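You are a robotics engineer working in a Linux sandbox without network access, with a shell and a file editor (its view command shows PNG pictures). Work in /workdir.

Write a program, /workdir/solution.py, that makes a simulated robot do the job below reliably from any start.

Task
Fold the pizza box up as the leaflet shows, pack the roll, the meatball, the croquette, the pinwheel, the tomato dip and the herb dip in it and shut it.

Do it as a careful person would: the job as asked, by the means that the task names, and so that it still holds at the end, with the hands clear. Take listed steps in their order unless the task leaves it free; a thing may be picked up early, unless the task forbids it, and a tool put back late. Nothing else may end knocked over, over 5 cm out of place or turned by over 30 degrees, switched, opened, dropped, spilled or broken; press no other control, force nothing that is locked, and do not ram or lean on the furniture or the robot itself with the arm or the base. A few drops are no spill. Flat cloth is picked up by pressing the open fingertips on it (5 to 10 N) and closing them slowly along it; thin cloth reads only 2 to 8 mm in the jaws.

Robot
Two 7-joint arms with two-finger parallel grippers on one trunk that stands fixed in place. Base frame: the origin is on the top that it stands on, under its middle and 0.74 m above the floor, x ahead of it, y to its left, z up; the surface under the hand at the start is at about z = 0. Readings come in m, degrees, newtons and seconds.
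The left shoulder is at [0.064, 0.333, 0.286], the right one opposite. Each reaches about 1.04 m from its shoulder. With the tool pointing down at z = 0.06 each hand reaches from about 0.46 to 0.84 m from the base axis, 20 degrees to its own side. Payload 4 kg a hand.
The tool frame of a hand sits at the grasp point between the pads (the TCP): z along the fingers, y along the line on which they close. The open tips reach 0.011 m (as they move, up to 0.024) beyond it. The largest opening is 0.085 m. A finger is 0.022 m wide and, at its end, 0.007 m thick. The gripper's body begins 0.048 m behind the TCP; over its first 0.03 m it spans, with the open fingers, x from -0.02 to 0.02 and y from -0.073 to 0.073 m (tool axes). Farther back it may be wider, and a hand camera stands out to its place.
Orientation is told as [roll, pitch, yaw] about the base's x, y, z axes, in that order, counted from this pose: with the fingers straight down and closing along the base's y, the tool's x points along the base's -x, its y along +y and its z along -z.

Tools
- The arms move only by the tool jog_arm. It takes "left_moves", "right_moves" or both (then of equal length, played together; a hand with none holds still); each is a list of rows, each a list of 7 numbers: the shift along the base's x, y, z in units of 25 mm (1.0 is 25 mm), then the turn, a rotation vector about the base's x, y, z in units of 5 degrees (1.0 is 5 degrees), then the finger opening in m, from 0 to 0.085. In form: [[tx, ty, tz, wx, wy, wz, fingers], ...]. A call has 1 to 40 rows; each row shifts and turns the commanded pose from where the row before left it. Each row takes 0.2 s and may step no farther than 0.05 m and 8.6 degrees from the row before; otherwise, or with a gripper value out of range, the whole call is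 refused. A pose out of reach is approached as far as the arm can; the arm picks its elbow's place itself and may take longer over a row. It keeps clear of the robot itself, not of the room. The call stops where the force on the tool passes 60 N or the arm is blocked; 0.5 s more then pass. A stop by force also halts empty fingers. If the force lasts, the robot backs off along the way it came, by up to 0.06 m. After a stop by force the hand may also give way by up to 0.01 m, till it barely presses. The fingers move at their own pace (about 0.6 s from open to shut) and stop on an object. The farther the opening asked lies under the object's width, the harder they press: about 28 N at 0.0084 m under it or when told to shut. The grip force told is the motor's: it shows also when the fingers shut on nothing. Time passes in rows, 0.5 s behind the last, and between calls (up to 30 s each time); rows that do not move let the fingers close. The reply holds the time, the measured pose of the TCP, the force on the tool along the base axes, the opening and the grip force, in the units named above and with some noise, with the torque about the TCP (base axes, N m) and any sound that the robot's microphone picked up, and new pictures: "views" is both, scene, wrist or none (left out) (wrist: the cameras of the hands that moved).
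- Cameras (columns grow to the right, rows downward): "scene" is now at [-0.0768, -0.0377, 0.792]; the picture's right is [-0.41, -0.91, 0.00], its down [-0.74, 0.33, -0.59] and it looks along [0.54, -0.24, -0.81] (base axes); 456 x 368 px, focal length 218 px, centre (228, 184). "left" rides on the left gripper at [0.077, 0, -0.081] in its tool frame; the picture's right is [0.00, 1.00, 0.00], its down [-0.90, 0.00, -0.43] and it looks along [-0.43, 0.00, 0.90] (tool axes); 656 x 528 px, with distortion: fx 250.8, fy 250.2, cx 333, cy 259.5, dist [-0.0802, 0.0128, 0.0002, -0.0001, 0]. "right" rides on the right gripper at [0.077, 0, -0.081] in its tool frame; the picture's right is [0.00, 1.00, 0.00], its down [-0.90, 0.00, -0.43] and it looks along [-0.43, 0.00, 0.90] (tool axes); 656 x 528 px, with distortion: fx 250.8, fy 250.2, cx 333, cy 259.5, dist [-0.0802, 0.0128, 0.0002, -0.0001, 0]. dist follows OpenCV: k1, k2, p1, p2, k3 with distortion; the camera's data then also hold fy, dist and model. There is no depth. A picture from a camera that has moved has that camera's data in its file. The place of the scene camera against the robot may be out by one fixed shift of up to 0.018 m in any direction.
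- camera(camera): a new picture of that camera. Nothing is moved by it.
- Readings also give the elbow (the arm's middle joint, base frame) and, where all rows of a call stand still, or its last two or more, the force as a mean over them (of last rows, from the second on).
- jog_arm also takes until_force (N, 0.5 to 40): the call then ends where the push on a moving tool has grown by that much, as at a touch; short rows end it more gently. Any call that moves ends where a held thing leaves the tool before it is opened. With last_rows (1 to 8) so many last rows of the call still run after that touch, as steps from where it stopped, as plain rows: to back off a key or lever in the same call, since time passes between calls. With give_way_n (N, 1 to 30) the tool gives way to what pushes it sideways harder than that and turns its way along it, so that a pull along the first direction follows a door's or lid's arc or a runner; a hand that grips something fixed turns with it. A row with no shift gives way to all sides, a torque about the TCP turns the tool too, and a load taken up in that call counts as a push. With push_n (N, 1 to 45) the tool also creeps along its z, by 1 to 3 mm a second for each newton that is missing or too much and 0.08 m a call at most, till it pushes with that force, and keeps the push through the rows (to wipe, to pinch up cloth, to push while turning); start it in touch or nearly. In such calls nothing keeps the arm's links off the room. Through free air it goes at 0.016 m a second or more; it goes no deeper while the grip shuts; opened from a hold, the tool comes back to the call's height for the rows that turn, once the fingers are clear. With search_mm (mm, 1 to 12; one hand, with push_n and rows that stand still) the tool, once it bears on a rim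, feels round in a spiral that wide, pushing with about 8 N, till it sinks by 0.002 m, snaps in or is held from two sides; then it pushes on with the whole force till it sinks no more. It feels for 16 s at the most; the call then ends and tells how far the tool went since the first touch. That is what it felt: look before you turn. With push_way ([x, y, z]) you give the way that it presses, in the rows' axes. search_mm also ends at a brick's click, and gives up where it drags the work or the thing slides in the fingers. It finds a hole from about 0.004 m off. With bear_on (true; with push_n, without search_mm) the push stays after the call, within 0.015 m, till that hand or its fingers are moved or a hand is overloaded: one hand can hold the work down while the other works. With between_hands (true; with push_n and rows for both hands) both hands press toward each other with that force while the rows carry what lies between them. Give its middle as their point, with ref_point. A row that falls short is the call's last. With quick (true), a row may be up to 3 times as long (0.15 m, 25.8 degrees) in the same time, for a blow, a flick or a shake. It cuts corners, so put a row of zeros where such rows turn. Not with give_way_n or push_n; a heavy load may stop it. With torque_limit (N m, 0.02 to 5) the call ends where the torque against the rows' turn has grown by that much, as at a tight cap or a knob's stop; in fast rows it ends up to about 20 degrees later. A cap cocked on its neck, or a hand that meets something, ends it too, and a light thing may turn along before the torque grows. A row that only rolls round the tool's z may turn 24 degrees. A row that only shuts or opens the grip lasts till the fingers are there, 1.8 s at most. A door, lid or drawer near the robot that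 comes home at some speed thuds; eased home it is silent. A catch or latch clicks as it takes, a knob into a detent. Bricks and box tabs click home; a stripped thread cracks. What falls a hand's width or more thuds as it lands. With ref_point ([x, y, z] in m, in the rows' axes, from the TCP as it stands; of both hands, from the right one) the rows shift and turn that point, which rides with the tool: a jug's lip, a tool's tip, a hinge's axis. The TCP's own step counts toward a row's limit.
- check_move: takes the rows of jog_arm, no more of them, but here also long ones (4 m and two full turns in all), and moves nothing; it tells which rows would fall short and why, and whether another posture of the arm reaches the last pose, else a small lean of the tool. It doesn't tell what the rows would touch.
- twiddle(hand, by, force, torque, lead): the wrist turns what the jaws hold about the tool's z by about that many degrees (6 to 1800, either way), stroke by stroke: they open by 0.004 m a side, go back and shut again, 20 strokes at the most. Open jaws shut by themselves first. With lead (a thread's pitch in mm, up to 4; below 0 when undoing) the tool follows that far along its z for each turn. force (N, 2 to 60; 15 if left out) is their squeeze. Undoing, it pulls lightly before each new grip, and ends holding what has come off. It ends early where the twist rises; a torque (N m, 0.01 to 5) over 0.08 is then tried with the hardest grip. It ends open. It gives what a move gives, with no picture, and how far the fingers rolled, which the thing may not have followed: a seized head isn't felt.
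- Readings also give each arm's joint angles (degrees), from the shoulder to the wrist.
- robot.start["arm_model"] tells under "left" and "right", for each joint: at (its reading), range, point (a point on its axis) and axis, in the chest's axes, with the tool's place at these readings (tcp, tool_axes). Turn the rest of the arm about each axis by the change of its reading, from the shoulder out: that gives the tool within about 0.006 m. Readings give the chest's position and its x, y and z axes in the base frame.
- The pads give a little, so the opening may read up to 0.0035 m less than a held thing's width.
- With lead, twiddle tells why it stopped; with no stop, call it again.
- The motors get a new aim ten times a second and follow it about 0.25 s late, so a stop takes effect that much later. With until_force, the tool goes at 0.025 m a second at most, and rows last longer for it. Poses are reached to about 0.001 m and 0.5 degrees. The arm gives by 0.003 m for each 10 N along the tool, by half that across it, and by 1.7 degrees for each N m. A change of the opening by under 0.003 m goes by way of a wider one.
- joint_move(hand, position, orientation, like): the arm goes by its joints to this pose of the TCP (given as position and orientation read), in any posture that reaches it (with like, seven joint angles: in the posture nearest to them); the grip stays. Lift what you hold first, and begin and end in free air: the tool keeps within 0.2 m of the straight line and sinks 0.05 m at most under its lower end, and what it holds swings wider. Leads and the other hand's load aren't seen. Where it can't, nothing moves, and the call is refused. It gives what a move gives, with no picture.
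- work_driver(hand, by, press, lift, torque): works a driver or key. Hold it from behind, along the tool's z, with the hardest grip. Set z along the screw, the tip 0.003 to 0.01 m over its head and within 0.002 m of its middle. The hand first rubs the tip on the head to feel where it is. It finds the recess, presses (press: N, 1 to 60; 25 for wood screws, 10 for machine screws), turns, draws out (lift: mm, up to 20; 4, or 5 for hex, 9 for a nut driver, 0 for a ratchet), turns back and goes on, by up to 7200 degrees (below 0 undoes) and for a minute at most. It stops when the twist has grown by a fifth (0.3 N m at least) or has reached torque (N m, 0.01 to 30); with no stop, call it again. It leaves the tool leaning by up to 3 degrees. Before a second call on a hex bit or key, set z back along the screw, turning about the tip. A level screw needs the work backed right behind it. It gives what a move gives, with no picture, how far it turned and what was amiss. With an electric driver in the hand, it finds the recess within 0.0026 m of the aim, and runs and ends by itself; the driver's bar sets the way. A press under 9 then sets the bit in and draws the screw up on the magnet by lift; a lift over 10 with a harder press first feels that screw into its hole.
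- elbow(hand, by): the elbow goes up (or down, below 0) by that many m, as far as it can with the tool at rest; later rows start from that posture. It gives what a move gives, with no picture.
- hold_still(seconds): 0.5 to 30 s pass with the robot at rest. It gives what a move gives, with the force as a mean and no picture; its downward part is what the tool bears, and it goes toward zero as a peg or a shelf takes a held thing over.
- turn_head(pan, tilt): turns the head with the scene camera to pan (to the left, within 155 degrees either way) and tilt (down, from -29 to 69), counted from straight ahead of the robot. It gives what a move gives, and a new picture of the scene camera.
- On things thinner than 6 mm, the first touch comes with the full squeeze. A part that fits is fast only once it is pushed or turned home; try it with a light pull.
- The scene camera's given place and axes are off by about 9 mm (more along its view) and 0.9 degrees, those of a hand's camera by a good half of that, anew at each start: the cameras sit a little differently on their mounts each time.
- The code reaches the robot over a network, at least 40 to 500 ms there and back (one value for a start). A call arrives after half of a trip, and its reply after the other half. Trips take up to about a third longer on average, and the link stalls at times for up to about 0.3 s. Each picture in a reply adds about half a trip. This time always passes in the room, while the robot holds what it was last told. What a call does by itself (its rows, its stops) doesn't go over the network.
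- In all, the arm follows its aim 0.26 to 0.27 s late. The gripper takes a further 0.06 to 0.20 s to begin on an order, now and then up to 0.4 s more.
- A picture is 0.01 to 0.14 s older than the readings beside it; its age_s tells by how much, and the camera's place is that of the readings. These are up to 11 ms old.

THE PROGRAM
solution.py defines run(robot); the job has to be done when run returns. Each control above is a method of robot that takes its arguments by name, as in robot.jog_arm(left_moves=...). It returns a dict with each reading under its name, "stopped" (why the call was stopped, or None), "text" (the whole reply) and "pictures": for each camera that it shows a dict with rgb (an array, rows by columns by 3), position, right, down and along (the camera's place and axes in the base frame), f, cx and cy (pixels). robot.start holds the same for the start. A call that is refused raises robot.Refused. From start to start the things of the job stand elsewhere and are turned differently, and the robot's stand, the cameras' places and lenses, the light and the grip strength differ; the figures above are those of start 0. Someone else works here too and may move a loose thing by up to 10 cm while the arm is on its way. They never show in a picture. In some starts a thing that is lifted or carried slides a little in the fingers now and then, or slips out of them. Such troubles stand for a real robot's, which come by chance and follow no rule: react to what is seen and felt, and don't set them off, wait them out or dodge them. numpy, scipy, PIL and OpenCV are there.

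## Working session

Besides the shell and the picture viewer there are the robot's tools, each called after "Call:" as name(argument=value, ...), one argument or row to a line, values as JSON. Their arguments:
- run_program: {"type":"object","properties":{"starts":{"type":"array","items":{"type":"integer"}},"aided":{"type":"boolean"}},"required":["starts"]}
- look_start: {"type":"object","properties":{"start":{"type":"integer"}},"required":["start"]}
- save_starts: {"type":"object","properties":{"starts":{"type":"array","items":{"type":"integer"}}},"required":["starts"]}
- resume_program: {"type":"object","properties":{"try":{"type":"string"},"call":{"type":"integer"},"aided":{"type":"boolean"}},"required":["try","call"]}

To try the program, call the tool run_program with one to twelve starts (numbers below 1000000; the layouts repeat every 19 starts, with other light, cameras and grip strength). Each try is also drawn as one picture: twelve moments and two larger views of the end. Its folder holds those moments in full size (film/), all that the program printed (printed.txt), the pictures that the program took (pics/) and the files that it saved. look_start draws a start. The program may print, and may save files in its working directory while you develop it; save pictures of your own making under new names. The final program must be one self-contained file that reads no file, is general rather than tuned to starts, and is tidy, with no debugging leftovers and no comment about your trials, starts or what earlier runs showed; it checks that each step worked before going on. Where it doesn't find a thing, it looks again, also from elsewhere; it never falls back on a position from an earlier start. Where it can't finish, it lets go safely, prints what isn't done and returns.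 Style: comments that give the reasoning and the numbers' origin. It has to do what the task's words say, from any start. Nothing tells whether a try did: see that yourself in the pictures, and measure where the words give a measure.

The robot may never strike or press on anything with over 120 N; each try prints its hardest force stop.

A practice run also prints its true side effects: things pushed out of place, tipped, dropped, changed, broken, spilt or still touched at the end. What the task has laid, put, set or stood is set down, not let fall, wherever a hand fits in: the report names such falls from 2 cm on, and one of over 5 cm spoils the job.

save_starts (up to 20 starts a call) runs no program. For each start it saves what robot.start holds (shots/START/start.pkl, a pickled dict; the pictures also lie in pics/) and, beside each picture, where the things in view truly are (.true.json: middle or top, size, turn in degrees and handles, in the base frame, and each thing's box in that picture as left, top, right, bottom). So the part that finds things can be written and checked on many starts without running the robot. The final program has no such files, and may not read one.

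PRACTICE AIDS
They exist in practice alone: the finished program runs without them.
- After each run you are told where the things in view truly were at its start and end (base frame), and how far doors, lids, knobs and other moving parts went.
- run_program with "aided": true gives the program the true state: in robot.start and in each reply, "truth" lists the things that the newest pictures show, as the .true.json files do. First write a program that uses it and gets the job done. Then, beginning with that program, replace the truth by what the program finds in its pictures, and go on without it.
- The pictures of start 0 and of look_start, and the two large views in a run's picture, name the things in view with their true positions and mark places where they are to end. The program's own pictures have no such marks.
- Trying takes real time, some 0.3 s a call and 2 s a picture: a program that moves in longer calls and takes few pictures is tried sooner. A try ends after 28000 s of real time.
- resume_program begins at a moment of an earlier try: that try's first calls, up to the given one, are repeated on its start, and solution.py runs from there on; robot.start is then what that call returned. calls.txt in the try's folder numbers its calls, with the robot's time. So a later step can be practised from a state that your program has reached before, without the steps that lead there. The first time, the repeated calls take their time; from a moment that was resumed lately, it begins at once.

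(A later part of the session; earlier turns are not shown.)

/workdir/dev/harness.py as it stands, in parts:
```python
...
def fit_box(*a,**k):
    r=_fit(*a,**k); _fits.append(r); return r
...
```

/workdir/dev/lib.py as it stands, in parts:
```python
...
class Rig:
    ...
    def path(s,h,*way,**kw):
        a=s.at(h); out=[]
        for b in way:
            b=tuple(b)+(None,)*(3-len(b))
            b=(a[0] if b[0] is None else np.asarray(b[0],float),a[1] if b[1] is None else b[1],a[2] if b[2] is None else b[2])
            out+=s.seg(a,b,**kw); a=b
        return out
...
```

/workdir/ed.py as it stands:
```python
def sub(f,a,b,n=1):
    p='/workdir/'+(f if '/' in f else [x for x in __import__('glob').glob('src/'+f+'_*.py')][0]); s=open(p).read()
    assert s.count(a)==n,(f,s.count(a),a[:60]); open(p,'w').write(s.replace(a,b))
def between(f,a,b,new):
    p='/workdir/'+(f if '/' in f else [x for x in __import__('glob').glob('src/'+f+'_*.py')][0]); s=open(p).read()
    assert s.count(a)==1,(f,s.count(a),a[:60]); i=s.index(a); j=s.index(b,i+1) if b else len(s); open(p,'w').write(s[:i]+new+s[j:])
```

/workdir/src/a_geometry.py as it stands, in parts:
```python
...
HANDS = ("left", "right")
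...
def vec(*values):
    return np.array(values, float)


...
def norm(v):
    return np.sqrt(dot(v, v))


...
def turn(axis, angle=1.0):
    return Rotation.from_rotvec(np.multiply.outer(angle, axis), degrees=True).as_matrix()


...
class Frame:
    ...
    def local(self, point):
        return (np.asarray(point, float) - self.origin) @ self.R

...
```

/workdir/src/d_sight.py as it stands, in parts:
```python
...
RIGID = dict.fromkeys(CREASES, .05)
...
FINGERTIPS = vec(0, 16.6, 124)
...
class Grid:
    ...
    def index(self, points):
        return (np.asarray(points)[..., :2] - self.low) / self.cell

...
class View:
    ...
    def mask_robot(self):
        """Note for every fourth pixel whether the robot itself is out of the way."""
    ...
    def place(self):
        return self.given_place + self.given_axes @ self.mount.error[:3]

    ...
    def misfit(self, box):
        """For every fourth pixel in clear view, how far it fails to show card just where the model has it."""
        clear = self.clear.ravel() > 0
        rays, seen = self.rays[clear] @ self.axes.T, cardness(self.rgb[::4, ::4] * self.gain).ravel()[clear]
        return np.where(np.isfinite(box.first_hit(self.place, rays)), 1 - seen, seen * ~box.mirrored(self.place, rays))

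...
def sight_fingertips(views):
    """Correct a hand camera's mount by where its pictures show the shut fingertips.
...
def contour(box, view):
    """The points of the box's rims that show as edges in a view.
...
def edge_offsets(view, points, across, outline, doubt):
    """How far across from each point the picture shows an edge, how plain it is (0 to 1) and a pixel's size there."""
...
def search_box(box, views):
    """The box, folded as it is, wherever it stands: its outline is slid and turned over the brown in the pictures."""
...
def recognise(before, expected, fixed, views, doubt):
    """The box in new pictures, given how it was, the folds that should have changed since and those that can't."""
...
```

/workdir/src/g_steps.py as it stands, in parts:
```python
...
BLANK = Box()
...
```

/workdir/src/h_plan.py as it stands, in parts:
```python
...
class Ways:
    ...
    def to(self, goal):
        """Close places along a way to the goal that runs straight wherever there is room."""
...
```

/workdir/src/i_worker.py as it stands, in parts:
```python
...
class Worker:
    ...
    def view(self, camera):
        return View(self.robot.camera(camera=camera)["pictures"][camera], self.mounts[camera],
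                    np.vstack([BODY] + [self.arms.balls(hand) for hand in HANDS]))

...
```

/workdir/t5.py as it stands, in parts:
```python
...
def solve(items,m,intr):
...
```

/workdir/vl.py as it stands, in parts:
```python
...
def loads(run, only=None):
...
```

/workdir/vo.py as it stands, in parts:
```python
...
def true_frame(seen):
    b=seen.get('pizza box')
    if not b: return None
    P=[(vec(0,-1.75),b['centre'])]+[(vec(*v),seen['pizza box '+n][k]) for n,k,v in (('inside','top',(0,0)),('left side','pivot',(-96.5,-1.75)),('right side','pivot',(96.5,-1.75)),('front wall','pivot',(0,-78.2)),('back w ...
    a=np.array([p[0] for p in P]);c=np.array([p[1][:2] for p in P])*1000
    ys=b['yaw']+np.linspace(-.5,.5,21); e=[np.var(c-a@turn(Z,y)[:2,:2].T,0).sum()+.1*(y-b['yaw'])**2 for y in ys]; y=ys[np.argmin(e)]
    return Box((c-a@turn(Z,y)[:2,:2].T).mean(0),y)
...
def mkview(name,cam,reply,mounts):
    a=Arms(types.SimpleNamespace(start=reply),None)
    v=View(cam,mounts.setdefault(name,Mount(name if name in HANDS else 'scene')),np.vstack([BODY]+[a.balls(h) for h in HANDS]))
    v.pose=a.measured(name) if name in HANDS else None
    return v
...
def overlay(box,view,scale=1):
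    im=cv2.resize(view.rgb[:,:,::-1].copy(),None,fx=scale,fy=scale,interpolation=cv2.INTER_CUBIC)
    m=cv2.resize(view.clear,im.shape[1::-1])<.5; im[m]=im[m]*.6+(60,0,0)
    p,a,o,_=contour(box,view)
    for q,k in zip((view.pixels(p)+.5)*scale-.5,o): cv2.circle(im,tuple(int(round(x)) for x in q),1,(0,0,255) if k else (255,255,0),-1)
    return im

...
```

View /workdir/pics/t.png

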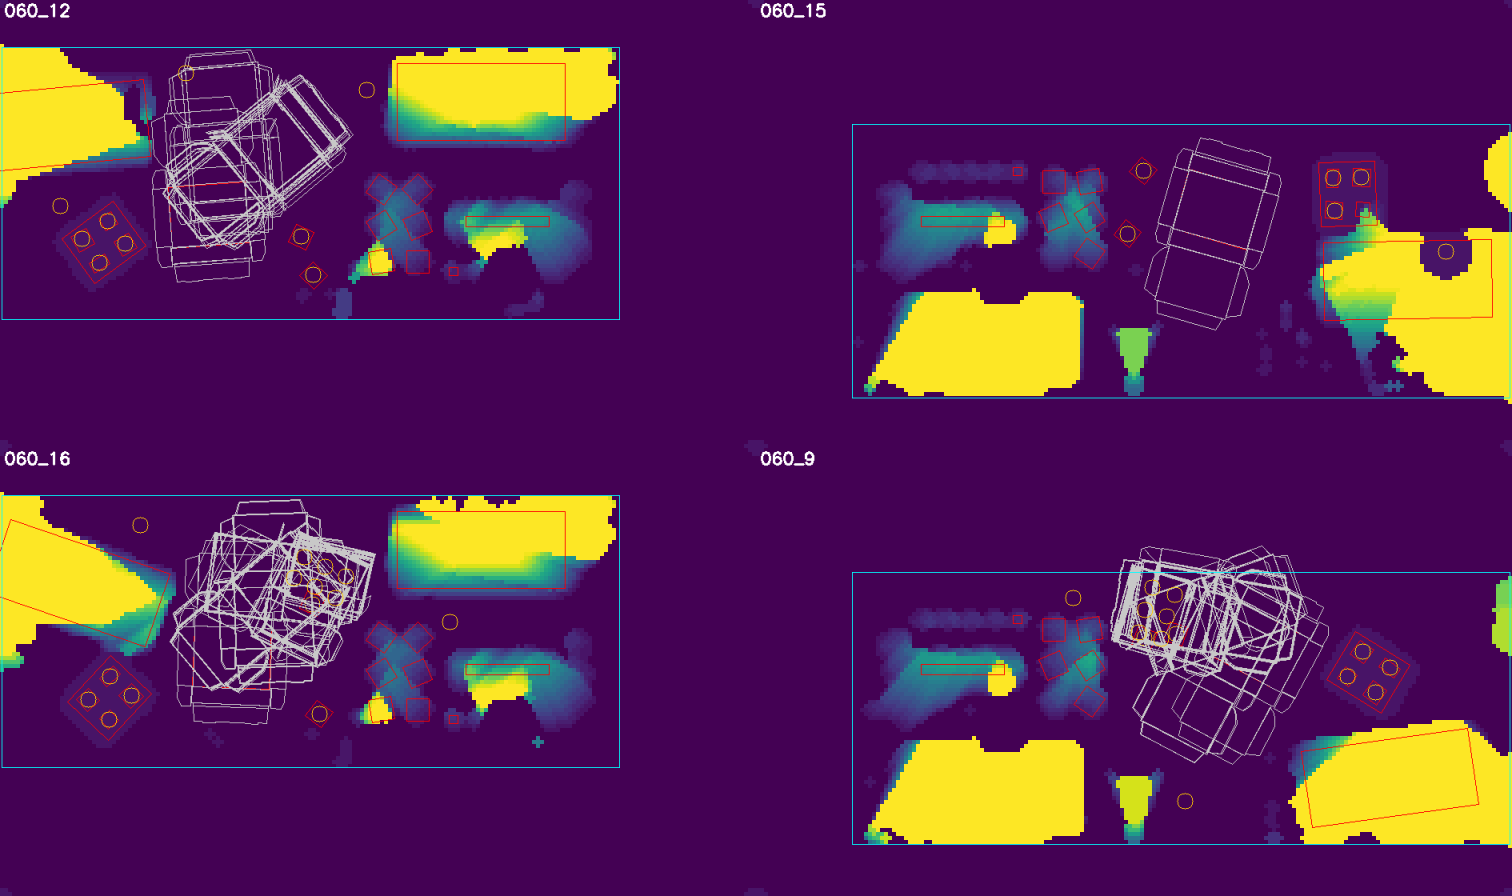

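```bash
cd /workdir && ./lc 060_15 28 190 | cut -c1-160; ./lg 060_12 46 56 all; ./lg 060_12 147 162 all; cat t15.py; python3 t15.py 060_12:161
```

```text
T#30 rol(228,-503)e2.0 mea(124,-780)e232.8 cro(309,-499)e0.9y2 pin(310,-570)e0.5 her(327,-24)e0.4 tom(170,15)e0.5
T#30 rol(228,-503)e2.0 cro(308,-499)e0.9y2 pin(310,-570)e0.4
== survey at call 30
L#33 (228,-211,74.3) met95/95 err[-0.1 1.] 0.1
L#36 (228,-210,74.3) met95/95 err[-0. 1.1] 0.1
L#39 (228,-211,74.3) met95/95 err[-0.1 1.1] 0.1
EXC Failed('there is no place where the arms can pack the tomato dip') ['work:2101', 'plan_stations:2193', 'plan_stations:1421']
END cpu 155 mem 324
.#46 191s approach l[-12.2 34.7 108.8] JM[-21 21 1 125 7 54 12]
.#47 192s approach l[0.2 30.1 74.9] JM[-19 26 0 128 7 46 10]
L#50 (218,423,-85.7) met95/94 err[-0.8 -0.] 0.1
.#51 195s bear_on l[0.2 29.3 10.1] w60.0 F[-0.1 0.6 -0.1] 
.#52 196s press l[0.1 29.5 6.1] w61.3 F[0.3 -0.1 14.2] 
.#53 198s press l[-0.2 29.5 5.9] w61.6 F[0.5 -1.8 24.2] 
!#54 200s drag l[37.5 76.2 6.4] w60.0 F[-1. 0.7 2.7] stopped in row 11 (left hand): the force on the tool passed its limit at 60 N (the readings are from after the stop); the commanded pose is 
FAILED #54 moved : a move was stopped: stopped in row 11 (left hand): the force on the tool passed its limit at 60 N (the readings are from after the stop); the commanded pose is now the measured one
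-#55 201s rise l[37.5 76.2 6.3] w60.0 F[-0.2 0.9 3.6] 
.#56 203s rise l[37.3 75.8 73.3] w59.1 F[-0.6 0.3 0.4] 
.#147 362s approach l[96.4 46.3 74.5] w0.0 F[-0.5 -1.3 0.] 
.#148 364s approach l[97.2 47.6 104.3] JM[-3 23 2 116 -1 41 -126]
.#149 370s approach l[40.9 7.4 108.6] JM[-10 42 0 92 -18 79 -22]
.#150 372s approach l[29.6 0. 75.] JM[-8 45 0 94 -18 74 -22]
L#153 (385,256,39.9) met85/82 err[0.5 -0.] -0.0
.#154 374s bear_on l[29. -0.1 13.4] w0.0 F[0.4 -0.2 -0.2] 
.#155 376s press l[29.3 -0.1 8.6] w0.0 F[-2.9 2.3 19.6] 
.#156 378s press l[29.3 -0.1 8.3] w0.0 F[-2.9 3.5 36.6] 
.#157 379s press l[29.4 0. 8.2] w0.0 F[0.1 0.2 41.9] 
.#158 384s approach r[-154.6 0. 74.9] JM[68 41 1 88 1 50 -28]
L#161 (375,247,39.7) met68/73/40/19/12/71/71 err[-12.8 -0.5] -0.2
.#162 389s prise r[-154.5 -0.3 -0.] w0.0 F[0.2 -0.6 1.8] 
exec(open('vl.py').read())
rows=[]
for a in sys.argv[1:]:
    if '=' in a: exec(a); continue
    run,n=a.split(':')
    for L in loads(run,[int(n)]):
        b=recognise(L.before,L.expected or {},L.fixed,L.views,L.doubt); T=L.truth
        if T: print(a,'before',T.local(L.before.origin),round(wrap(L.before.yaw-T.yaw),1),'after',T.local(b.origin),round(wrap(b.yaw-T.yaw),1),*[f'{_ab(n)}={b.folds[n]:.0f}({v:.0f})' for n,v in L.seen.items() if abs(v-b.folds[n])>3])
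        rows.append(np.hstack([cv2.resize(overlay(b,v),(656,528)) for v in L.views]))
cv2.imwrite('pics/t.png',cv2.resize(np.vstack(rows),None,fx=.8,fy=.8,interpolation=cv2.INTER_AREA))
060_12:161 before [ 0.5 -0.   0. ] -0.0 after [-12.8  -0.6   0. ] -0.2
```

View /workdir/pics/t.png

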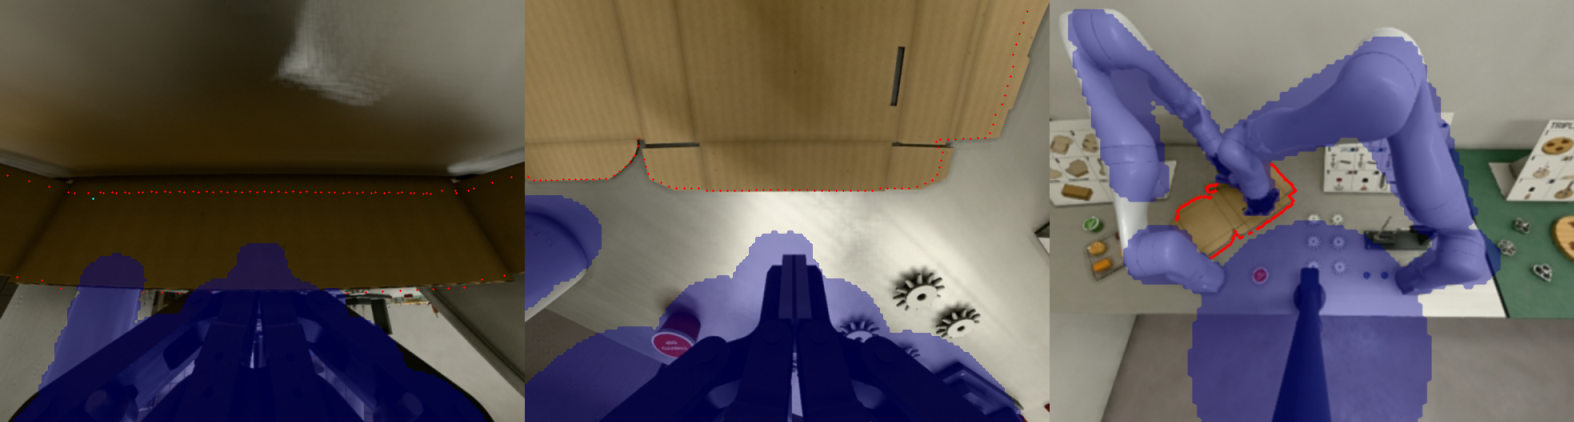

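```bash
cd /workdir && cat vo.py vl.py t16.py; cat > t19.py <<'E'
exec(open('vl.py').read())
run,n=sys.argv[1].split(':')
for L in loads(run,[int(n)]):
    b=recognise(L.before,L.expected or {},L.fixed,L.views,L.doubt)
    print(L.before.origin,L.before.yaw,b.origin,b.yaw,L.truth.origin,{k:round(v) for k,v in b.folds.items() if v})
    for v in L.views: print(v.place, (v.misfit(L.before)-v.misfit(b)).sum(), np.abs(v.misfit(L.before)-v.misfit(b)).sum())
    cv2.imwrite('pics/t.png',np.vstack([np.hstack([cv2.resize(overlay(x,v),(656,528)) for v in L.views[:2]]) for x in (L.before,b)]))
E
python3 t19.py 060_12:161
```

```text
# offline helpers for vision
import glob,pickle,types,sys,time,os
exec(''.join(open(f).read() for f in sorted(glob.glob('/workdir/src/*.py'))))
np.set_printoptions(precision=1,suppress=True,linewidth=200)
def true_frame(seen):
    b=seen.get('pizza box')
    if not b: return None
    P=[(vec(0,-1.75),b['centre'])]+[(vec(*v),seen['pizza box '+n][k]) for n,k,v in (('inside','top',(0,0)),('left side','pivot',(-96.5,-1.75)),('right side','pivot',(96.5,-1.75)),('front wall','pivot',(0,-78.2)),('back wall','pivot',(0,74.7))) if 'pizza box '+n in seen]
    a=np.array([p[0] for p in P]);c=np.array([p[1][:2] for p in P])*1000
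    ys=b['yaw']+np.linspace(-.5,.5,21); e=[np.var(c-a@turn(Z,y)[:2,:2].T,0).sum()+.1*(y-b['yaw'])**2 for y in ys]; y=ys[np.argmin(e)]
    return Box((c-a@turn(Z,y)[:2,:2].T).mean(0),y)
def true_folds(seen): return {k[10:].replace('lid ',''):v['now'] for k,v in seen.items() if k.startswith('pizza box') and 'now' in v}
def mkview(name,cam,reply,mounts):
    a=Arms(types.SimpleNamespace(start=reply),None)
    v=View(cam,mounts.setdefault(name,Mount(name if name in HANDS else 'scene')),np.vstack([BODY]+[a.balls(h) for h in HANDS]))
    v.pose=a.measured(name) if name in HANDS else None
    return v
def survey(n):
    d=pickle.load(open(f'/workdir/data/survey{n}.pkl','rb')); mounts={}; views={}; seen={}
    for e in d:
        seen.update({t['name']:t for t in e['truth'] or []})
        if e['tag']=='start': continue
        cam=dict(e['cam'],rgb=cv2.imdecode(e['cam']['rgb'],1))
        name=e['name'] if e['name']!='scene' or e['tag']=='pan0' else e['tag']
        views[e['name'][0]+e['tag'].replace('pan','').replace('p','')]=mkview(name,cam,e['reply'],mounts)
    return views,mounts,seen
def overlay(box,view,scale=1):
    im=cv2.resize(view.rgb[:,:,::-1].copy(),None,fx=scale,fy=scale,interpolation=cv2.INTER_CUBIC)
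    m=cv2.resize(view.clear,im.shape[1::-1])<.5; im[m]=im[m]*.6+(60,0,0)
    p,a,o,_=contour(box,view)
    for q,k in zip((view.pixels(p)+.5)*scale-.5,o): cv2.circle(im,tuple(int(round(x)) for x in q),1,(0,0,255) if k else (255,255,0),-1)
    return im

def mounts_of(n,M=None):
    M={} if M is None else M
    for k,v in pickle.load(open(f'/workdir/data/cal{n}.pkl','rb'))[2].items(): vars(M.setdefault(k,Mount(k))).update(v)
    return M

def calibrated(n):
    V,M,T=survey(n); mounts_of(n,M); o,y,_=pickle.load(open(f'/workdir/data/cal{n}.pkl','rb'))
    for v in V.values(): v.mask_robot()
    return V,Box(o,y),T
# offline replay of looks: loads(run) yields dict(views, before, expected, doubt, truth, seen, n)
exec(open('/workdir/vo.py').read())
def _ab(n): return ''.join(x[0] for x in n.split()).upper()
def loads(run, only=None):
    f=open(f'/workdir/runs/{run.replace("_","_start")}/views.pkl','rb'); pics={}; folds={}
    while True:
        try: e=pickle.load(f)
        except EOFError: return
        if 'look' not in e:
            pics[e['n']]=e; continue
        ps=[pics[k] for k in e['views']]; pics={}
        seen={t['name']:t for p in ps for t in p['truth'] or []}
        folds.update(true_folds(seen))
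        if only and e['look'] not in only: continue
        M={}
        for k,v in e['mounts'].items(): vars(M.setdefault(k,Mount(k))).update(v)
        views=[mkview(p['name'],dict(p['cam'],rgb=cv2.imdecode(p['cam']['rgb'],1)[...,::-1]),p['reply'],M) for p in ps]
        T=true_frame(seen)
        yield types.SimpleNamespace(n=e['look'],views=views,before=Box(*e['before']),after=Box(*e['after']),expected=e['expected'],fixed=e.get('fixed',{}),doubt=e['args'][1].get('doubt',4.),truth=T and T.folded(folds),seen=true_folds(seen),all=seen)
def sheet(L,boxes,name='pics/t.png',scale=.75):
    rows=[np.hstack([cv2.resize(overlay(b,v),(656,528)) for v in L.views]) for b in boxes]
    cv2.imwrite('/workdir/'+name,cv2.resize(np.vstack(rows),None,fx=scale,fy=scale,interpolation=cv2.INTER_AREA))
# benchmark of recognise(): t16.py [variant file] ; runs in RUNS
import os; os.environ['OMP_NUM_THREADS']=os.environ['OPENBLAS_NUM_THREADS']='1'
exec(open('vl.py').read()); cv2.setNumThreads(1)
for a in sys.argv[1:]:
    if a.endswith('.py'): exec(open(a).read())
    elif '=' in a: exec(a)
RUNS=[a for a in sys.argv[1:] if a[0]=='0'] or ['056_8','056_0','056_11','056_17','056_14','056_4']
def one(run):
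    out=[]; prev=None
    for L in loads(run):
        T=L.truth
        if not T: continue
        before=L.before
        if prev: before=before.folded({n:(prev.truth if n in (L.expected or {}) else T).folds[n] for n in CREASES if before.folds[n]})
        cases=[('',L.views,T,L.seen,before)]
        if L.expected and prev and NEG: cases.append(('neg',prev.views,prev.truth,prev.seen,before.at(prev.after.origin,prev.after.yaw)))
        for tag,views,T,seen,before in cases:
            t=time.process_time(); b=recognise(before,L.expected or {},L.fixed,views,L.doubt); t=time.process_time()-t
            e=T.local(b.origin)[:2]; y=wrap(b.yaw-T.yaw)
            d={n:b.folds[n]-v for n,v in seen.items() if n not in('wall top','inner wall')}
            out.append((run,L.n,tag,np.hypot(norm(e),1.7*y),[f'{_ab(n)}={b.folds[n]:.0f}({seen[n]:.0f})' for n in d if abs(d[n])>10],[abs(d[n]) for n in L.expected or {} if n in d],t))
        prev=L
    return out
NEG=globals().get('NEG',True)
import multiprocessing as mp
R=sum(mp.Pool(2).map(one,RUNS,1),[])
P=[r for r in R if not r[2]]; E=np.array([r[3] for r in P]); F=np.concatenate([r[5] for r in P])
print(f'pose mean {E.mean():.2f} p90 {np.percentile(E,90):.2f} p98 {np.percentile(E,98):.2f} max {E.max():.1f} | folds mean {F.mean():.2f} p95 {np.percentile(F,95):.1f} | t {np.mean([r[6] for r in P]):.2f}')
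print('POS',*[f'{r[0]}:{r[1]} e{r[3]:.1f} {" ".join(r[4])};' for r in P if r[3]>2.5 or r[4]])
N=[r for r in R if r[2]]
print('NEG',sum(bool(r[4]) for r in N),'of',len(N),*[f'{r[0][4:]}:{r[1]} {" ".join(r[4])};' for r in N if r[4]][:int(globals().get('SHOW',14))])
[385.3 255.9   0. ] 39.90461874467826 [375.4 247.    0. ] 39.72361398025669 [384.9 255.6   0. ] {'right side': 84, 'right front ear': -33, 'right back ear': -32}
[506.  353.   47.2] -820.64886 2170.892
[312.2 186.3 163.6] 693.74854 757.08215
[-89.9  -0.3 771.5] -22.011261 22.328812
```

View /workdir/pics/t.png

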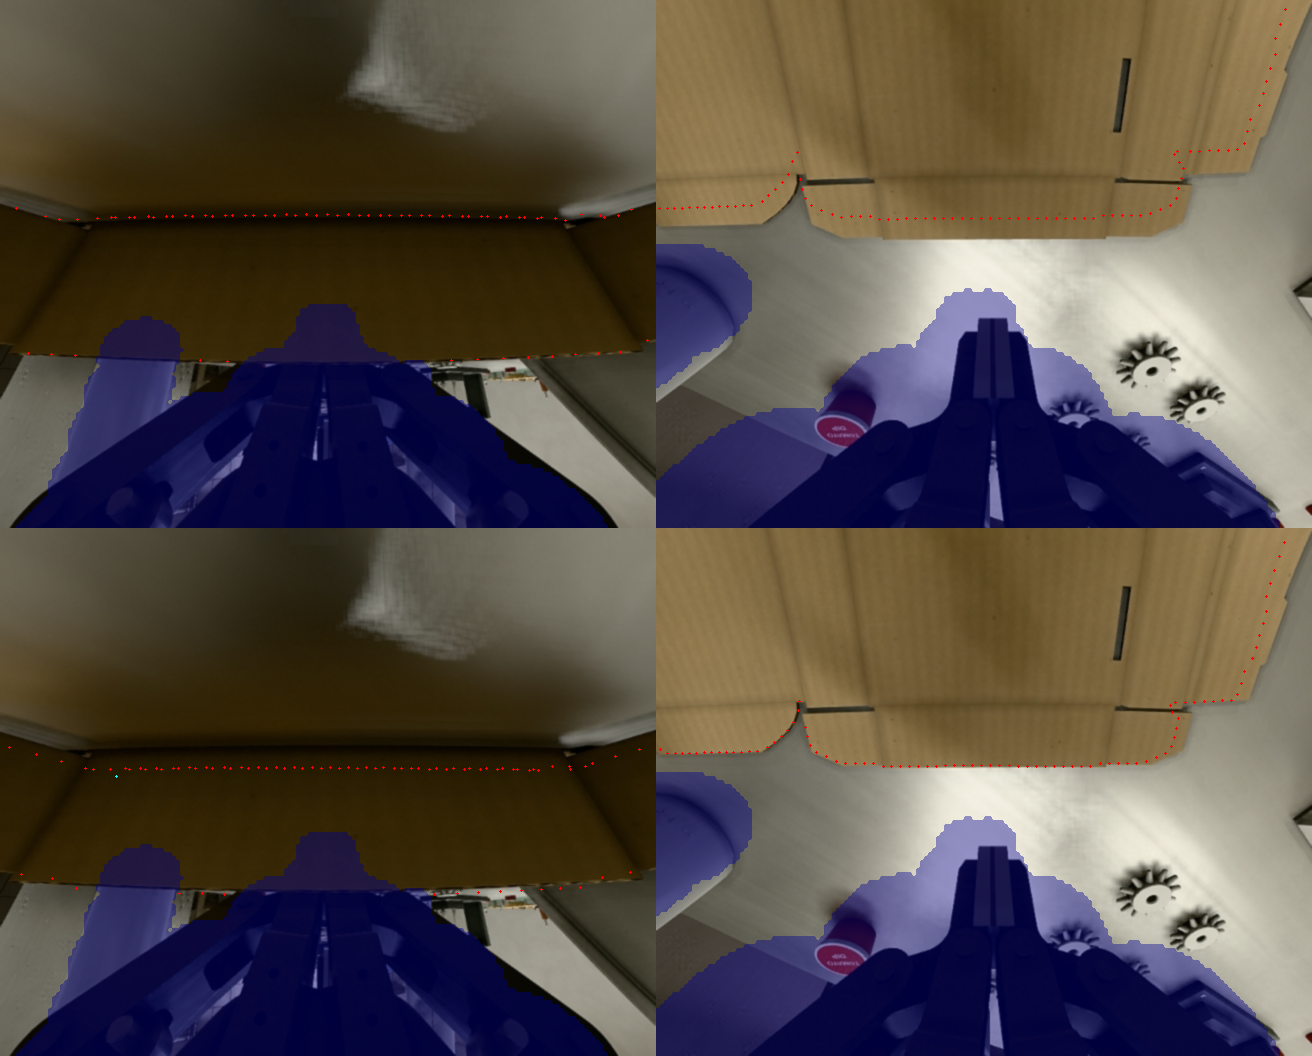

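```bash
cd /workdir && python3 - <<'E'
exec(open('vo.py').read())
for d in sorted(glob.glob('runs/060_*')+glob.glob('runs/059_*')):
    h=pickle.load(open(d+'/hist.pkl','rb')); k=min(x for x in h if x!='room'); e=h[k]
    print(d[5:],np.round(e['box'][0][:2]),*[f"{c[0]}{m['error']} sd{np.sqrt(np.diag(m['covariance']))[[0,1,2,3]]}" for c,m in e['mounts'].items() if c!='scene'])
E
cat t1.py
```

```text
059_start1 [ 262. -312.] l[ 2.1  2.9 -8.4 -0.1  0.2 -0.2] sd[0.1 0.1 0.3 0. ] r[-2.1  1.  -4.2 -0.1  0.2 -0.2] sd[0.1 0.2 0.2 0. ]
059_start18 [ 217. -146.] l[ 1.6 -0.2  0.1 -0.3 -0.3  0.4] sd[0.1 0.1 0.2 0. ] r[-3.4  6.   4.3  0.3 -0.7  0.1] sd[0.1 0.1 0.2 0. ]
059_start2 [ 212. -284.] l[ 3.2 -1.2  3.3  0.1  0.2 -0.1] sd[0.1 0.2 0.4 0. ] r[ 0.5 -0.2  3.7 -0.2 -0.   0.4] sd[0.1 0.2 0.3 0. ]
059_start4 [221. 418.] l[ 1.4 -5.1  7.8  0.2  0.1 -0.4] sd[0.1 0.2 0.3 0. ] r[ 6.4 -0.2  3.7  0.   0.7 -0.2] sd[0.1 0.2 0.3 0. ]
059_start5 [ 295. -372.] l[ 3.5 -2.6 -4.9  0.4 -0.7  0.5] sd[0.1 0.1 0.3 0. ] r[-1.1  0.1 -4.3 -0.1  0.  -0.1] sd[0.1 0.2 0.3 0. ]
059_start7 [233. 353.] l[ 2.2  4.3 -2.3  0.1 -0.2  0.2] sd[0.1 0.2 0.3 0. ] r[ 3.5 -0.2  2.9 -0.2  0.3  0.4] sd[0.1 0.1 0.3 0. ]
060_start10 [ 218. -288.] l[-0.9  0.7  3.  -0.5  0.5 -0.6] sd[0.1 0.1 0.3 0. ] r[-6.4  1.4  4.3 -0.3  0.6 -0.4] sd[0.1 0.2 0.2 0. ]
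060_start12 [219. 423.] l[ 3.4 -1.  -0.4  0.3  0.1 -0.5] sd[0.1 0.2 0.3 0. ] r[ 6.2 10.4 24.5  1.4 -0.9 -0. ] sd[0.1 0.1 0.3 0. ]
060_start13 [ 335. -410.] l[ -4.1  -6.7 -14.1   0.1   0.1  -0.5] sd[0.1 0.1 0.3 0. ] r[-3.3  3.7 -6.1 -0.1  0.4 -0.6] sd[0.1 0.1 0.3 0. ]
060_start15 [ 228. -211.] l[ 1.6 -0.5  1.1 -0.4  0.  -0.2] sd[0.1 0.1 0.3 0. ] r[-0.4 -3.6 10.2 -0.3  0.1  0.3] sd[0.1 0.2 0.3 0. ]
060_start16 [231. 363.] l[-2.7 -0.3 -4.  -0.6  0.2 -0.4] sd[0.1 0.2 0.2 0. ] r[  0.3   1.1 -10.3  -0.5   0.4   0.1] sd[0.1 0.1 0.3 0. ]
060_start3 [ 246. -353.] l[ 2.7 -1.5  2.9  0.1  0.5  0.1] sd[0.1 0.1 0.3 0. ] r[-0.2  2.4  4.  -0.1 -0.1 -0.1] sd[0.1 0.2 0.3 0. ]
060_start6 [ 217. -275.] l[-4.6  0.5  3.7  0.1 -0.2 -0.1] sd[0.1 0.1 0.3 0. ] r[-0.  -1.8 -5.1 -0.2  0.3  0.9] sd[0.1 0.2 0.3 0. ]
060_start9 [ 255. -318.] l[-6.5  5.2  0.5  0.1  0.4 -0.1] sd[0.1 0.1 0.3 0. ] r[-1.6 -3.  -1.6  0.5  0.3 -0.1] sd[0.1 0.2 0.3 0. ]
from vo import *
flat=dict.fromkeys(CREASES,.05)
HD=[3,3,3,.4,.4,.4]; SD=[12,12,12,.8,.8,.8]
keys='s0 l0 l2 l3 l4 r0 r2 r3 r4'.split()
for n in map(int,sys.argv[1:]):
    V,M,T=survey(n); t=time.time(); vs=[V[k] for k in keys]
    for h in 'lr': sight_fingertips([V[k] for k in keys if k[0]==h])
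    b0=search_box(Box(),[V['s0'],V['l0'],V['r0']]); t1=time.time(); tb=true_frame(T)
    b,left,met=fit_box(b0,vs,8,flat,True)
    print(n,tb.local(b0.origin)[:2],round(wrap(b0.yaw-tb.yaw),1),'fit',tb.local(b.origin)[:2],round(wrap(b.yaw-tb.yaw),2),f"d{left['place']:.1f} met{met:.2f} t{t1-t:.1f} {time.time()-t1:.1f}",M['left'].error,M['right'].error)
    pickle.dump((b.origin,b.yaw,{k:vars(m) for k,m in M.items()}),open(f'data/cal{n}.pkl','wb'))
cv2.imwrite('pics/t.png',np.hstack([overlay(b,V[k],1.5)[:600] for k in ('r0','r3')]))
```

```bash
cd /workdir && cat > vs.py <<'E'
# offline replay of the survey of a run
exec(open('/workdir/vo.py').read())
def survey_pics(run):
    f=open(f'/workdir/runs/{run.replace("_","_start")}/views.pkl','rb'); out=[]
    while True:
        try: e=pickle.load(f)
        except EOFError: break
        if 'look' in e: break
        out.append(e)
    return out
def survey_views(run):
    ps=survey_pics(run); M={}; seen={t['name']:t for p in ps[::-1] for t in p['truth'] or []}
    vs=[mkview(p['name'],dict(p['cam'],rgb=cv2.imdecode(p['cam']['rgb'],1)[...,::-1]),p['reply'],M) for p in ps]
    for v,p in zip(vs,ps): v.name=p['name']; v.n=p['n']
    k=[v.name for v in vs].index('scene')
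    return vs[:k+1],[v for v in vs[k+1:] if v.given_place[2]>400][:2],M,seen
E
cat > t20.py <<'E'
exec(open('vs.py').read())
views,outer,M,seen=survey_views(sys.argv[1]); T=true_frame(seen)
tours=[[v for v in views if v.name==c] for c in HANDS+('scene',)]
for t in tours[:2]: sight_fingertips(t)
print({c:m.error for c,m in M.items()})
b0=search_box(BLANK,[t[0] for t in tours]); print(T.local(b0.origin))
top=[overlay(T,v) for v in tours[1]]
box,met=fit_box(b0,views,8,RIGID,calibrate=True); print(met,T.local(box.origin),{c:m.error for c,m in M.items()})
ims=top+[overlay(box,v) for v in tours[1]]
cv2.imwrite('pics/t.png',cv2.resize(np.vstack([np.hstack(ims[2:5]),np.hstack(ims[7:])]),None,fx=.9,fy=.9,interpolation=cv2.INTER_AREA))
E
python3 t20.py 060_12
```

```text
Traceback (most recent call last):
  File "/workdir/t20.py", line 4, in <module>
    for t in tours[:2]: sight_fingertips(t)
                        ~~~~~~~~~~~~~~~~^^^
  File "<string>", line 630, in sight_fingertips
IndexError: list index out of range
```

View /workdir/pics/t.png

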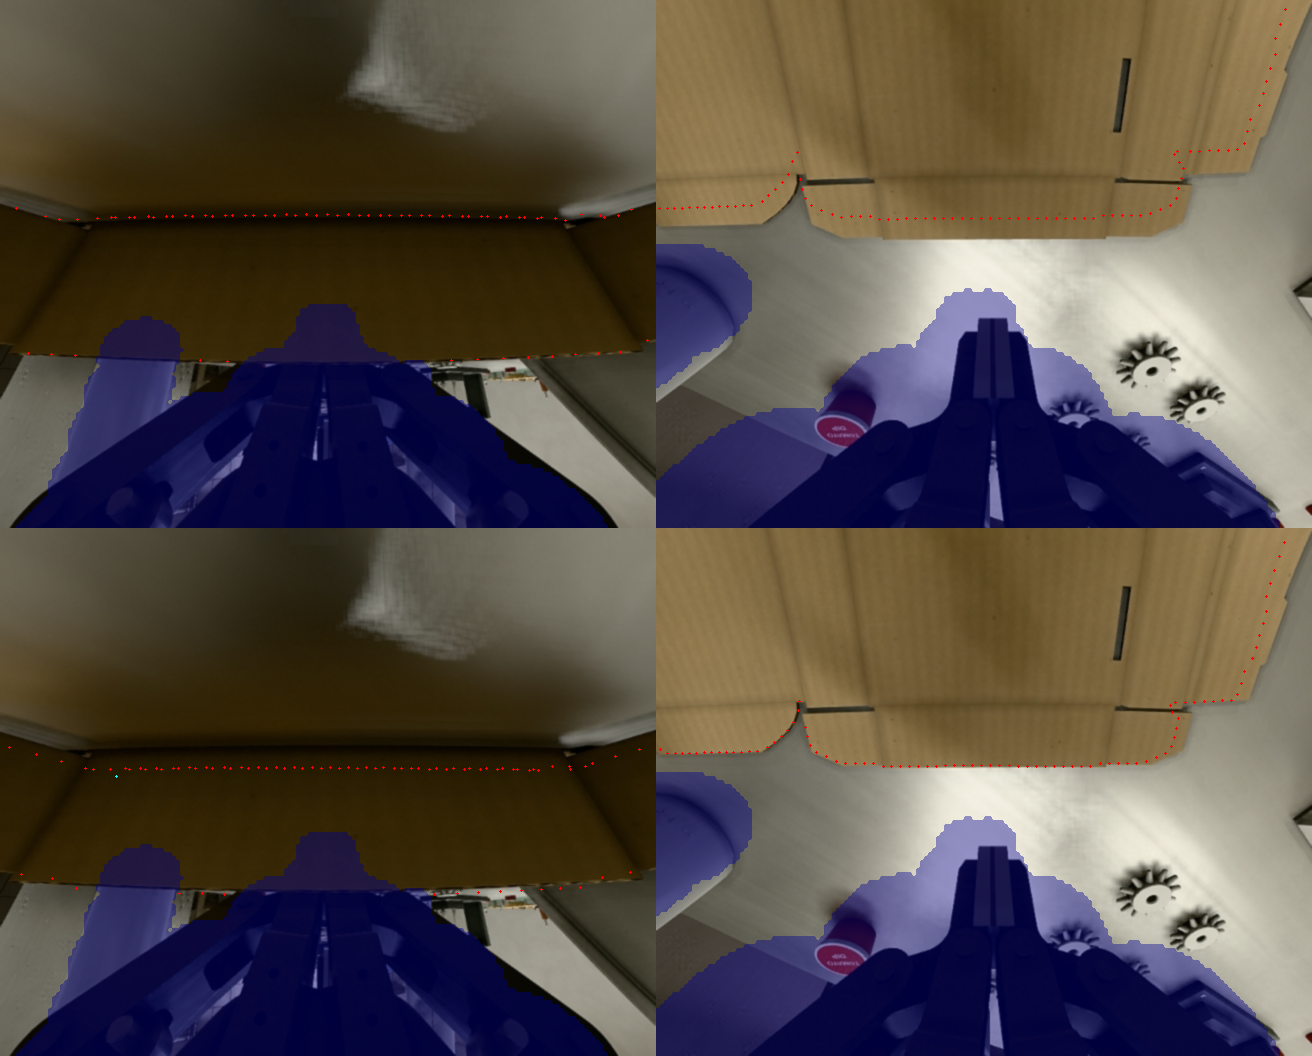

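```bash
cd /workdir && sed -i 's/ps=survey_pics(run); M/ps=survey_pics(run)[1:]; M/' vs.py && python3 t20.py 060_12
```

```text
{'left': array([ 3.5, -1.2,  1.9,  0.1,  0.2, -0. ]), 'right': array([ 5.4,  4.1, -0.9, -0.2,  0.2, -0. ]), 'scene': array([0., 0., 0., 0., 0., 0.])}
[-4.7  1.5  0. ]
0.9013312451057165 [-0.5  1.4  0. ] {'left': array([ 3.4, -0.9, -0.4,  0.3,  0.1, -0.5]), 'right': array([ 6.7,  9.9, 24.4,  1.4, -0.9, -0. ]), 'scene': array([ 0. , 11.3,  4.4, -0.5,  0.4, -0.4])}
```

View /workdir/pics/t.png

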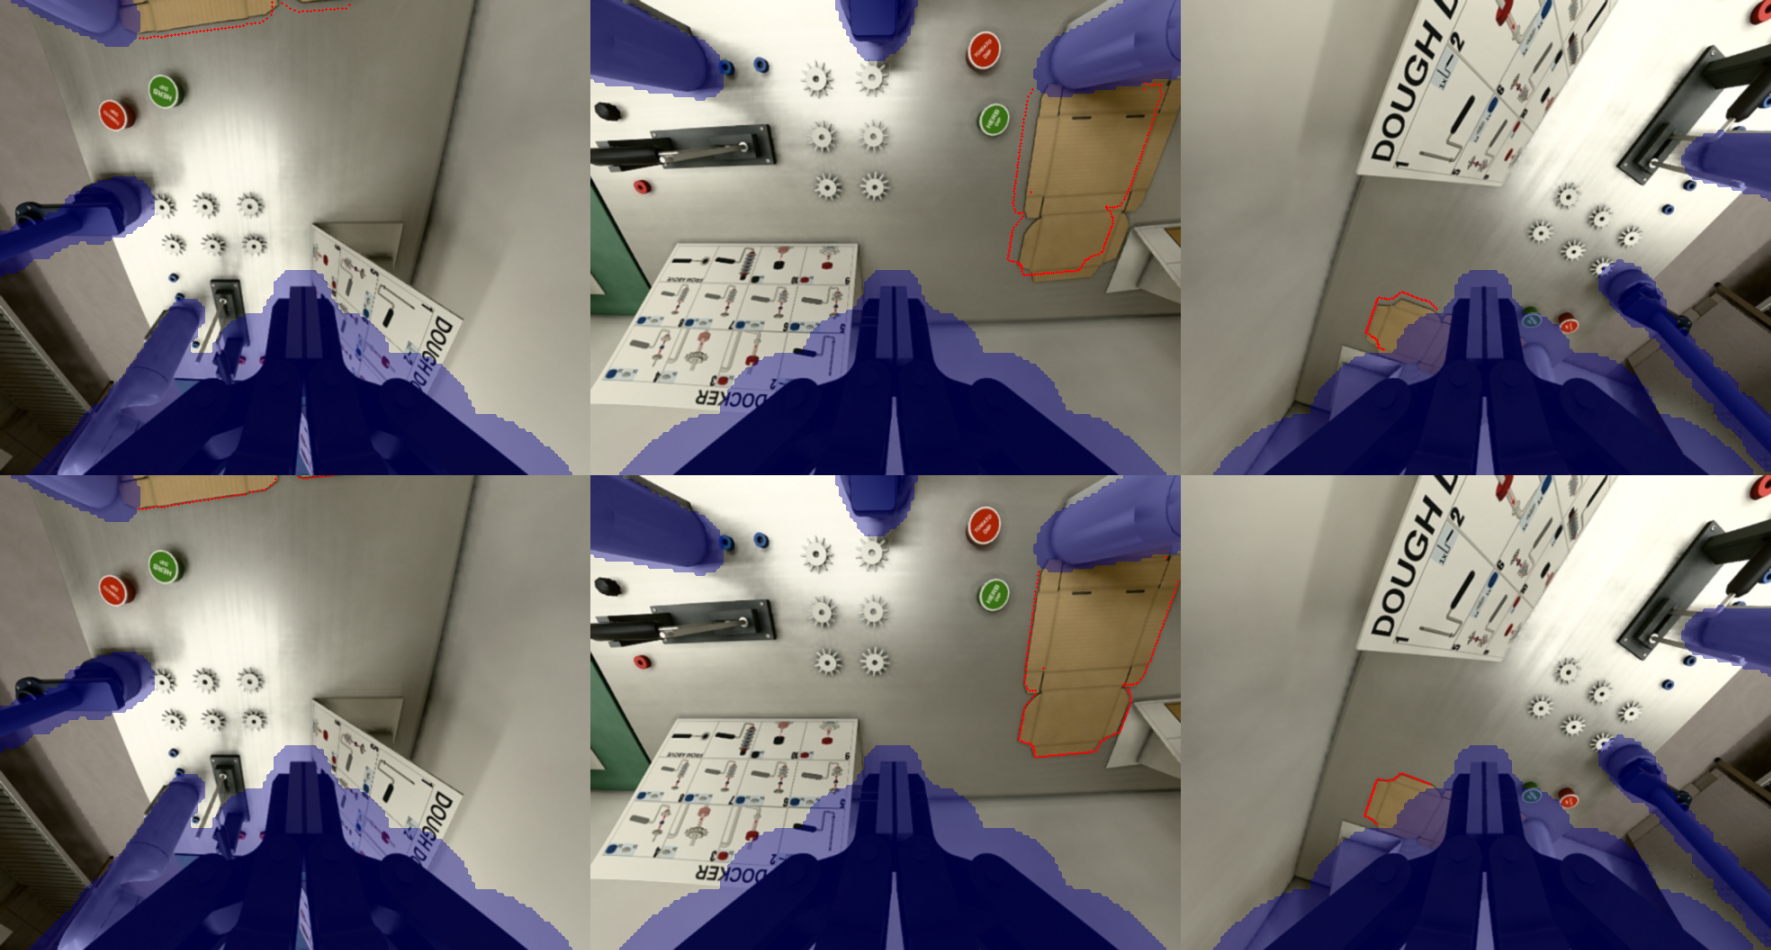

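```bash
cd /workdir && cat > t21.py <<'E'
# true mounts of runs from close looks with truth -> data/truemount.pkl
import os; os.environ['OMP_NUM_THREADS']=os.environ['OPENBLAS_NUM_THREADS']='1'
exec(open('vl.py').read()); exec(open('vs.py').read().split('\n',2)[2]); cv2.setNumThreads(1)
def one(run):
    views,outer,M,seen=survey_views(run); T=true_frame(seen)
    data={c:[(v,T) for v in views if v.name==c] for c in HANDS}
    for k,L in enumerate(loads(run)):
        if k>30: break
        if L.truth:
            for c,v in zip(HANDS,L.views):
                if v.place[2]>110: data[c].append((v,L.truth)); M[c].error=v.mount.error.copy()
    out={}
    for c in HANDS:
        m=M[c]
        for v,_ in data[c]: v.mount=m
        for d in (8,8,5,3,2,1,.5,.5):
            A=[];b=[];w=[]
            for v,B in data[c]:
                p,a,o,s=contour(B,v); k=o&(p[:,2]<5)
                if k.sum()<3: continue
                off,pl,px=edge_offsets(v,p[k],a[k],o[k],d); A.append(s[k,-6:]); b.append(off); w.append(pl/(.25+.25*px**2)/(1+(off/(d+px))**2))
            A,b,w=map(np.concatenate,(A,b,w)); m.error=m.error+np.linalg.solve(A.T@(A*w[:,None]),A.T@(w*b))
        out[c]=m.error.copy()
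    return run,out
import multiprocessing as mp
f='data/truemount.pkl'; R=pickle.load(open(f,'rb')) if os.path.exists(f) else {}
for run,o in mp.Pool(2).map(one,sys.argv[1:],1): R[run]=o; print(run,o['left'],o['right'])
pickle.dump(R,open(f,'wb'))
E
time python3 t21.py 060_{3,6,9,10,12,13,16} 059_{1,2,4,5,7,18}
```

```text
060_3 [ 2.5 -1.2  3.4  0.1  0.5  0.1] [-1.   3.3  3.4  0.  -0.  -0.2]
060_6 [-4.8  0.2  2.3  0.1 -0.2 -0.1] [-0.5 -1.7 -6.  -0.2  0.3  0.9]
060_9 [-6.2  4.6  0.5  0.1  0.3 -0.1] [-1.8 -2.5 -2.2  0.5  0.3 -0.1]
060_10 [-1.1  0.8  3.3 -0.4  0.5 -0.6] [-5.4  2.6  4.9 -0.2  0.6 -0.5]
060_12 [ 4.1 -0.8 -1.   0.2  0.1 -0.5] [-1.4 -6.7 22.2 -0.1 -0.2 -0.1]
060_13 [ -3.6  -5.6 -14.3   0.2   0.   -0.5] [-2.1  5.7 -6.   0.1  0.3 -0.6]
060_16 [-2.  -0.8 -4.  -0.7  0.1 -0.4] [ 0.4  1.5 -9.7 -0.5  0.4  0.3]
059_1 [ 2.1  2.9 -8.5 -0.1  0.2 -0.2] [-2.   1.7 -3.9  0.   0.2 -0.2]
059_2 [ 2.3 -1.3  3.6  0.1  0.3 -0.2] [ 0.4  1.   4.2 -0.1  0.1  0.3]
059_4 [ 1.3 -4.9  7.7  0.2  0.  -0.4] [ 5.9  0.3  3.7  0.1  0.7 -0.2]
059_5 [ 3.9 -2.7 -5.9  0.4 -0.7  0.4] [-1.5  1.3 -4.5 -0.   0.1 -0.2]
059_7 [ 1.8  3.5 -3.2 -0.  -0.2  0.2] [ 3.5  0.5  2.6 -0.1  0.3  0.5]
059_18 [ 2.2 -0.3 -0.3 -0.3 -0.4  0.4] [-2.7  9.6  4.7  0.7 -0.8  0. ]
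real	0m24.826s
user	0m45.258s
sys	0m0.421s
```

```bash
cd /workdir && cat > e1.py <<'E'
from ed import *
between('d','    column, row = (view.centre','    seam = ndimage','''    column, row = (view.centre + view.focal * FINGERTIPS[:2] / FINGERTIPS[2]).astype(int) - (110, 70)
    # The background changes from view to view, and the fingers stay.
    shade = np.median([np.log(v.rgb[row:row + 190, column:column + 220].mean(-1) + 20) for v in views], 0)
    # Their picture: grey pads 23 px wide with a dark seam, and 12 px lower the black fingers, 57 px wide.
    shape = np.ones((45, 71), np.float32)
    shape[10:, 24:47] = .4
    shape[22:, 7:24] = shape[22:, 47:64] = shape[10:, 34:37] = 0
    matches = []
    # The camera may sit up to 40 nearer or farther than it is said to.
    for scale in np.geomspace(.75, 1.5, 25):
        scaled = cv2.resize(shape, None, fx=scale, fy=scale, interpolation=cv2.INTER_AREA)
        _, score, _, corner = cv2.minMaxLoc(cv2.matchTemplate(shade.astype(np.float32), scaled, cv2.TM_CCOEFF_NORMED))
        matches.append((score, scale, *np.round(corner + scale * vec(35, 10)).astype(int)))
    _, scale, x, y = max(matches)
''')
between('d','    across = np.c_[np.eye(2), -seen]','    mount.covariance = mount.covariance - gain','''    across = np.c_[np.eye(3, 2), np.r_[-seen, 1]]
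    slopes = np.c_[across, np.radians(np.cross(FINGERTIPS, across))]
    noise = np.diag(vec(.15, .3, 4)) ** 2
    gain = mount.covariance @ slopes.T @ np.linalg.inv(slopes @ mount.covariance @ slopes.T + noise)
    mount.error = gain @ (across @ FINGERTIPS - FINGERTIPS * Z / scale)
''')
E
python3 e1.py; cat > t22.py <<'E'
exec(open('vs.py').read())
R=pickle.load(open('data/truemount.pkl','rb')); ims=[]
for run in R:
    views,outer,M,seen=survey_views(run); T=true_frame(seen)
    tours=[[v for v in views if v.name==c] for c in HANDS+('scene',)]
    s=run
    def at(e,P): return (P-e[:3])@turn(e[3:])
    for t,c in zip(tours,HANDS):
        sight_fingertips(t); a,b=at(M[c].error,FINGERTIPS),at(R[run][c],FINGERTIPS)
        s+=f' {c[0]} dpx{(a[:2]/a[2]-b[:2]/b[2])*250} dz{a[2]-b[2]:.1f}'
        v=t[0]; im=np.median([x.rgb for x in t],0).astype(np.uint8); im=cv2.resize(im[230:380,258:408,::-1],None,fx=1.5,fy=1.5,interpolation=cv2.INTER_CUBIC)
        im=(255*(im/255.)**.6).astype(np.uint8)
        for p,col in ((a,(0,0,255)),(b,(0,255,0))): cv2.circle(im,tuple(np.round((p[:2]/p[2]*v.focal+v.centre-(258,230)+.5)*1.5-.5).astype(int).tolist()),1,col,-1)
        ims.append(im)
    for v in views: v.mask_robot()
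    box,met=fit_box(search_box(BLANK,[t[0] for t in tours]),views,8,RIGID,calibrate=True)
    P=np.array([(x,y,160) for x in (-100,0,100) for y in (-100,0,60)],float)
    for c in HANDS:
        a,b=at(M[c].error,P),at(R[run][c],P); s+=f' e{norm(a/a[:,2:]-b/b[:,2:]).max()*160:.1f}'
    print(s,f'{met:.2f}')
ims+=[ims[0]*0]*(-len(ims)%7)
cv2.imwrite('pics/t.png',np.vstack([np.hstack(ims[k:k+7]) for k in range(0,len(ims),7)]))
E
python3 t22.py
```

```text
060_3 l dpx[-0.2  0.3] dz0.0 r dpx[-1.2  1.8] dz0.7 e0.6 e1.3 0.94
060_6 l dpx[-0.2 -0.3] dz-0.9 r dpx[-0.7  0.5] dz-0.2 e1.4 e1.1 0.96
060_9 l dpx[ 0.4 -0.9] dz3.5 r dpx[-0.4  1.2] dz0.1 e0.5 e1.0 0.97
060_10 l dpx[-0.3  0. ] dz0.3 r dpx[1.6 1.7] dz1.7 e0.4 e1.3 0.97
060_12 l dpx[1.4 0.8] dz1.6 r dpx[-0.6  1.8] dz-1.0 e1.1 e0.9 0.94
060_13 l dpx[1.1 1.5] dz-2.9 r dpx[1.8 2.9] dz0.3 e0.8 e1.6 0.97
060_16 l dpx[ 1.1 -0.4] dz1.9 r dpx[0.1 0.8] dz-3.6 e0.5 e0.7 0.96
059_1 l dpx[-0.   0.1] dz1.0 r dpx[0.2 1.1] dz-0.9 e0.3 e0.4 0.96
059_2 l dpx[-1.2 -0.4] dz0.3 r dpx[0.1 2. ] dz1.1 e0.8 e1.1 0.96
059_4 l dpx[-0.5  0.5] dz0.8 r dpx[-0.9  0.9] dz0.2 e0.4 e0.6 0.95
059_5 l dpx[ 0.8 -0. ] dz-0.4 r dpx[-0.4  2.3] dz-1.6 e1.3 e1.9 0.94
059_7 l dpx[-0.6 -0.6] dz0.1 r dpx[-0.2  1.1] dz-3.4 e1.1 e0.5 0.95
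059_18 l dpx[ 0.8 -0. ] dz2.5 r dpx[1.4 6.1] dz-0.8 e0.5 e2.7 0.97
```

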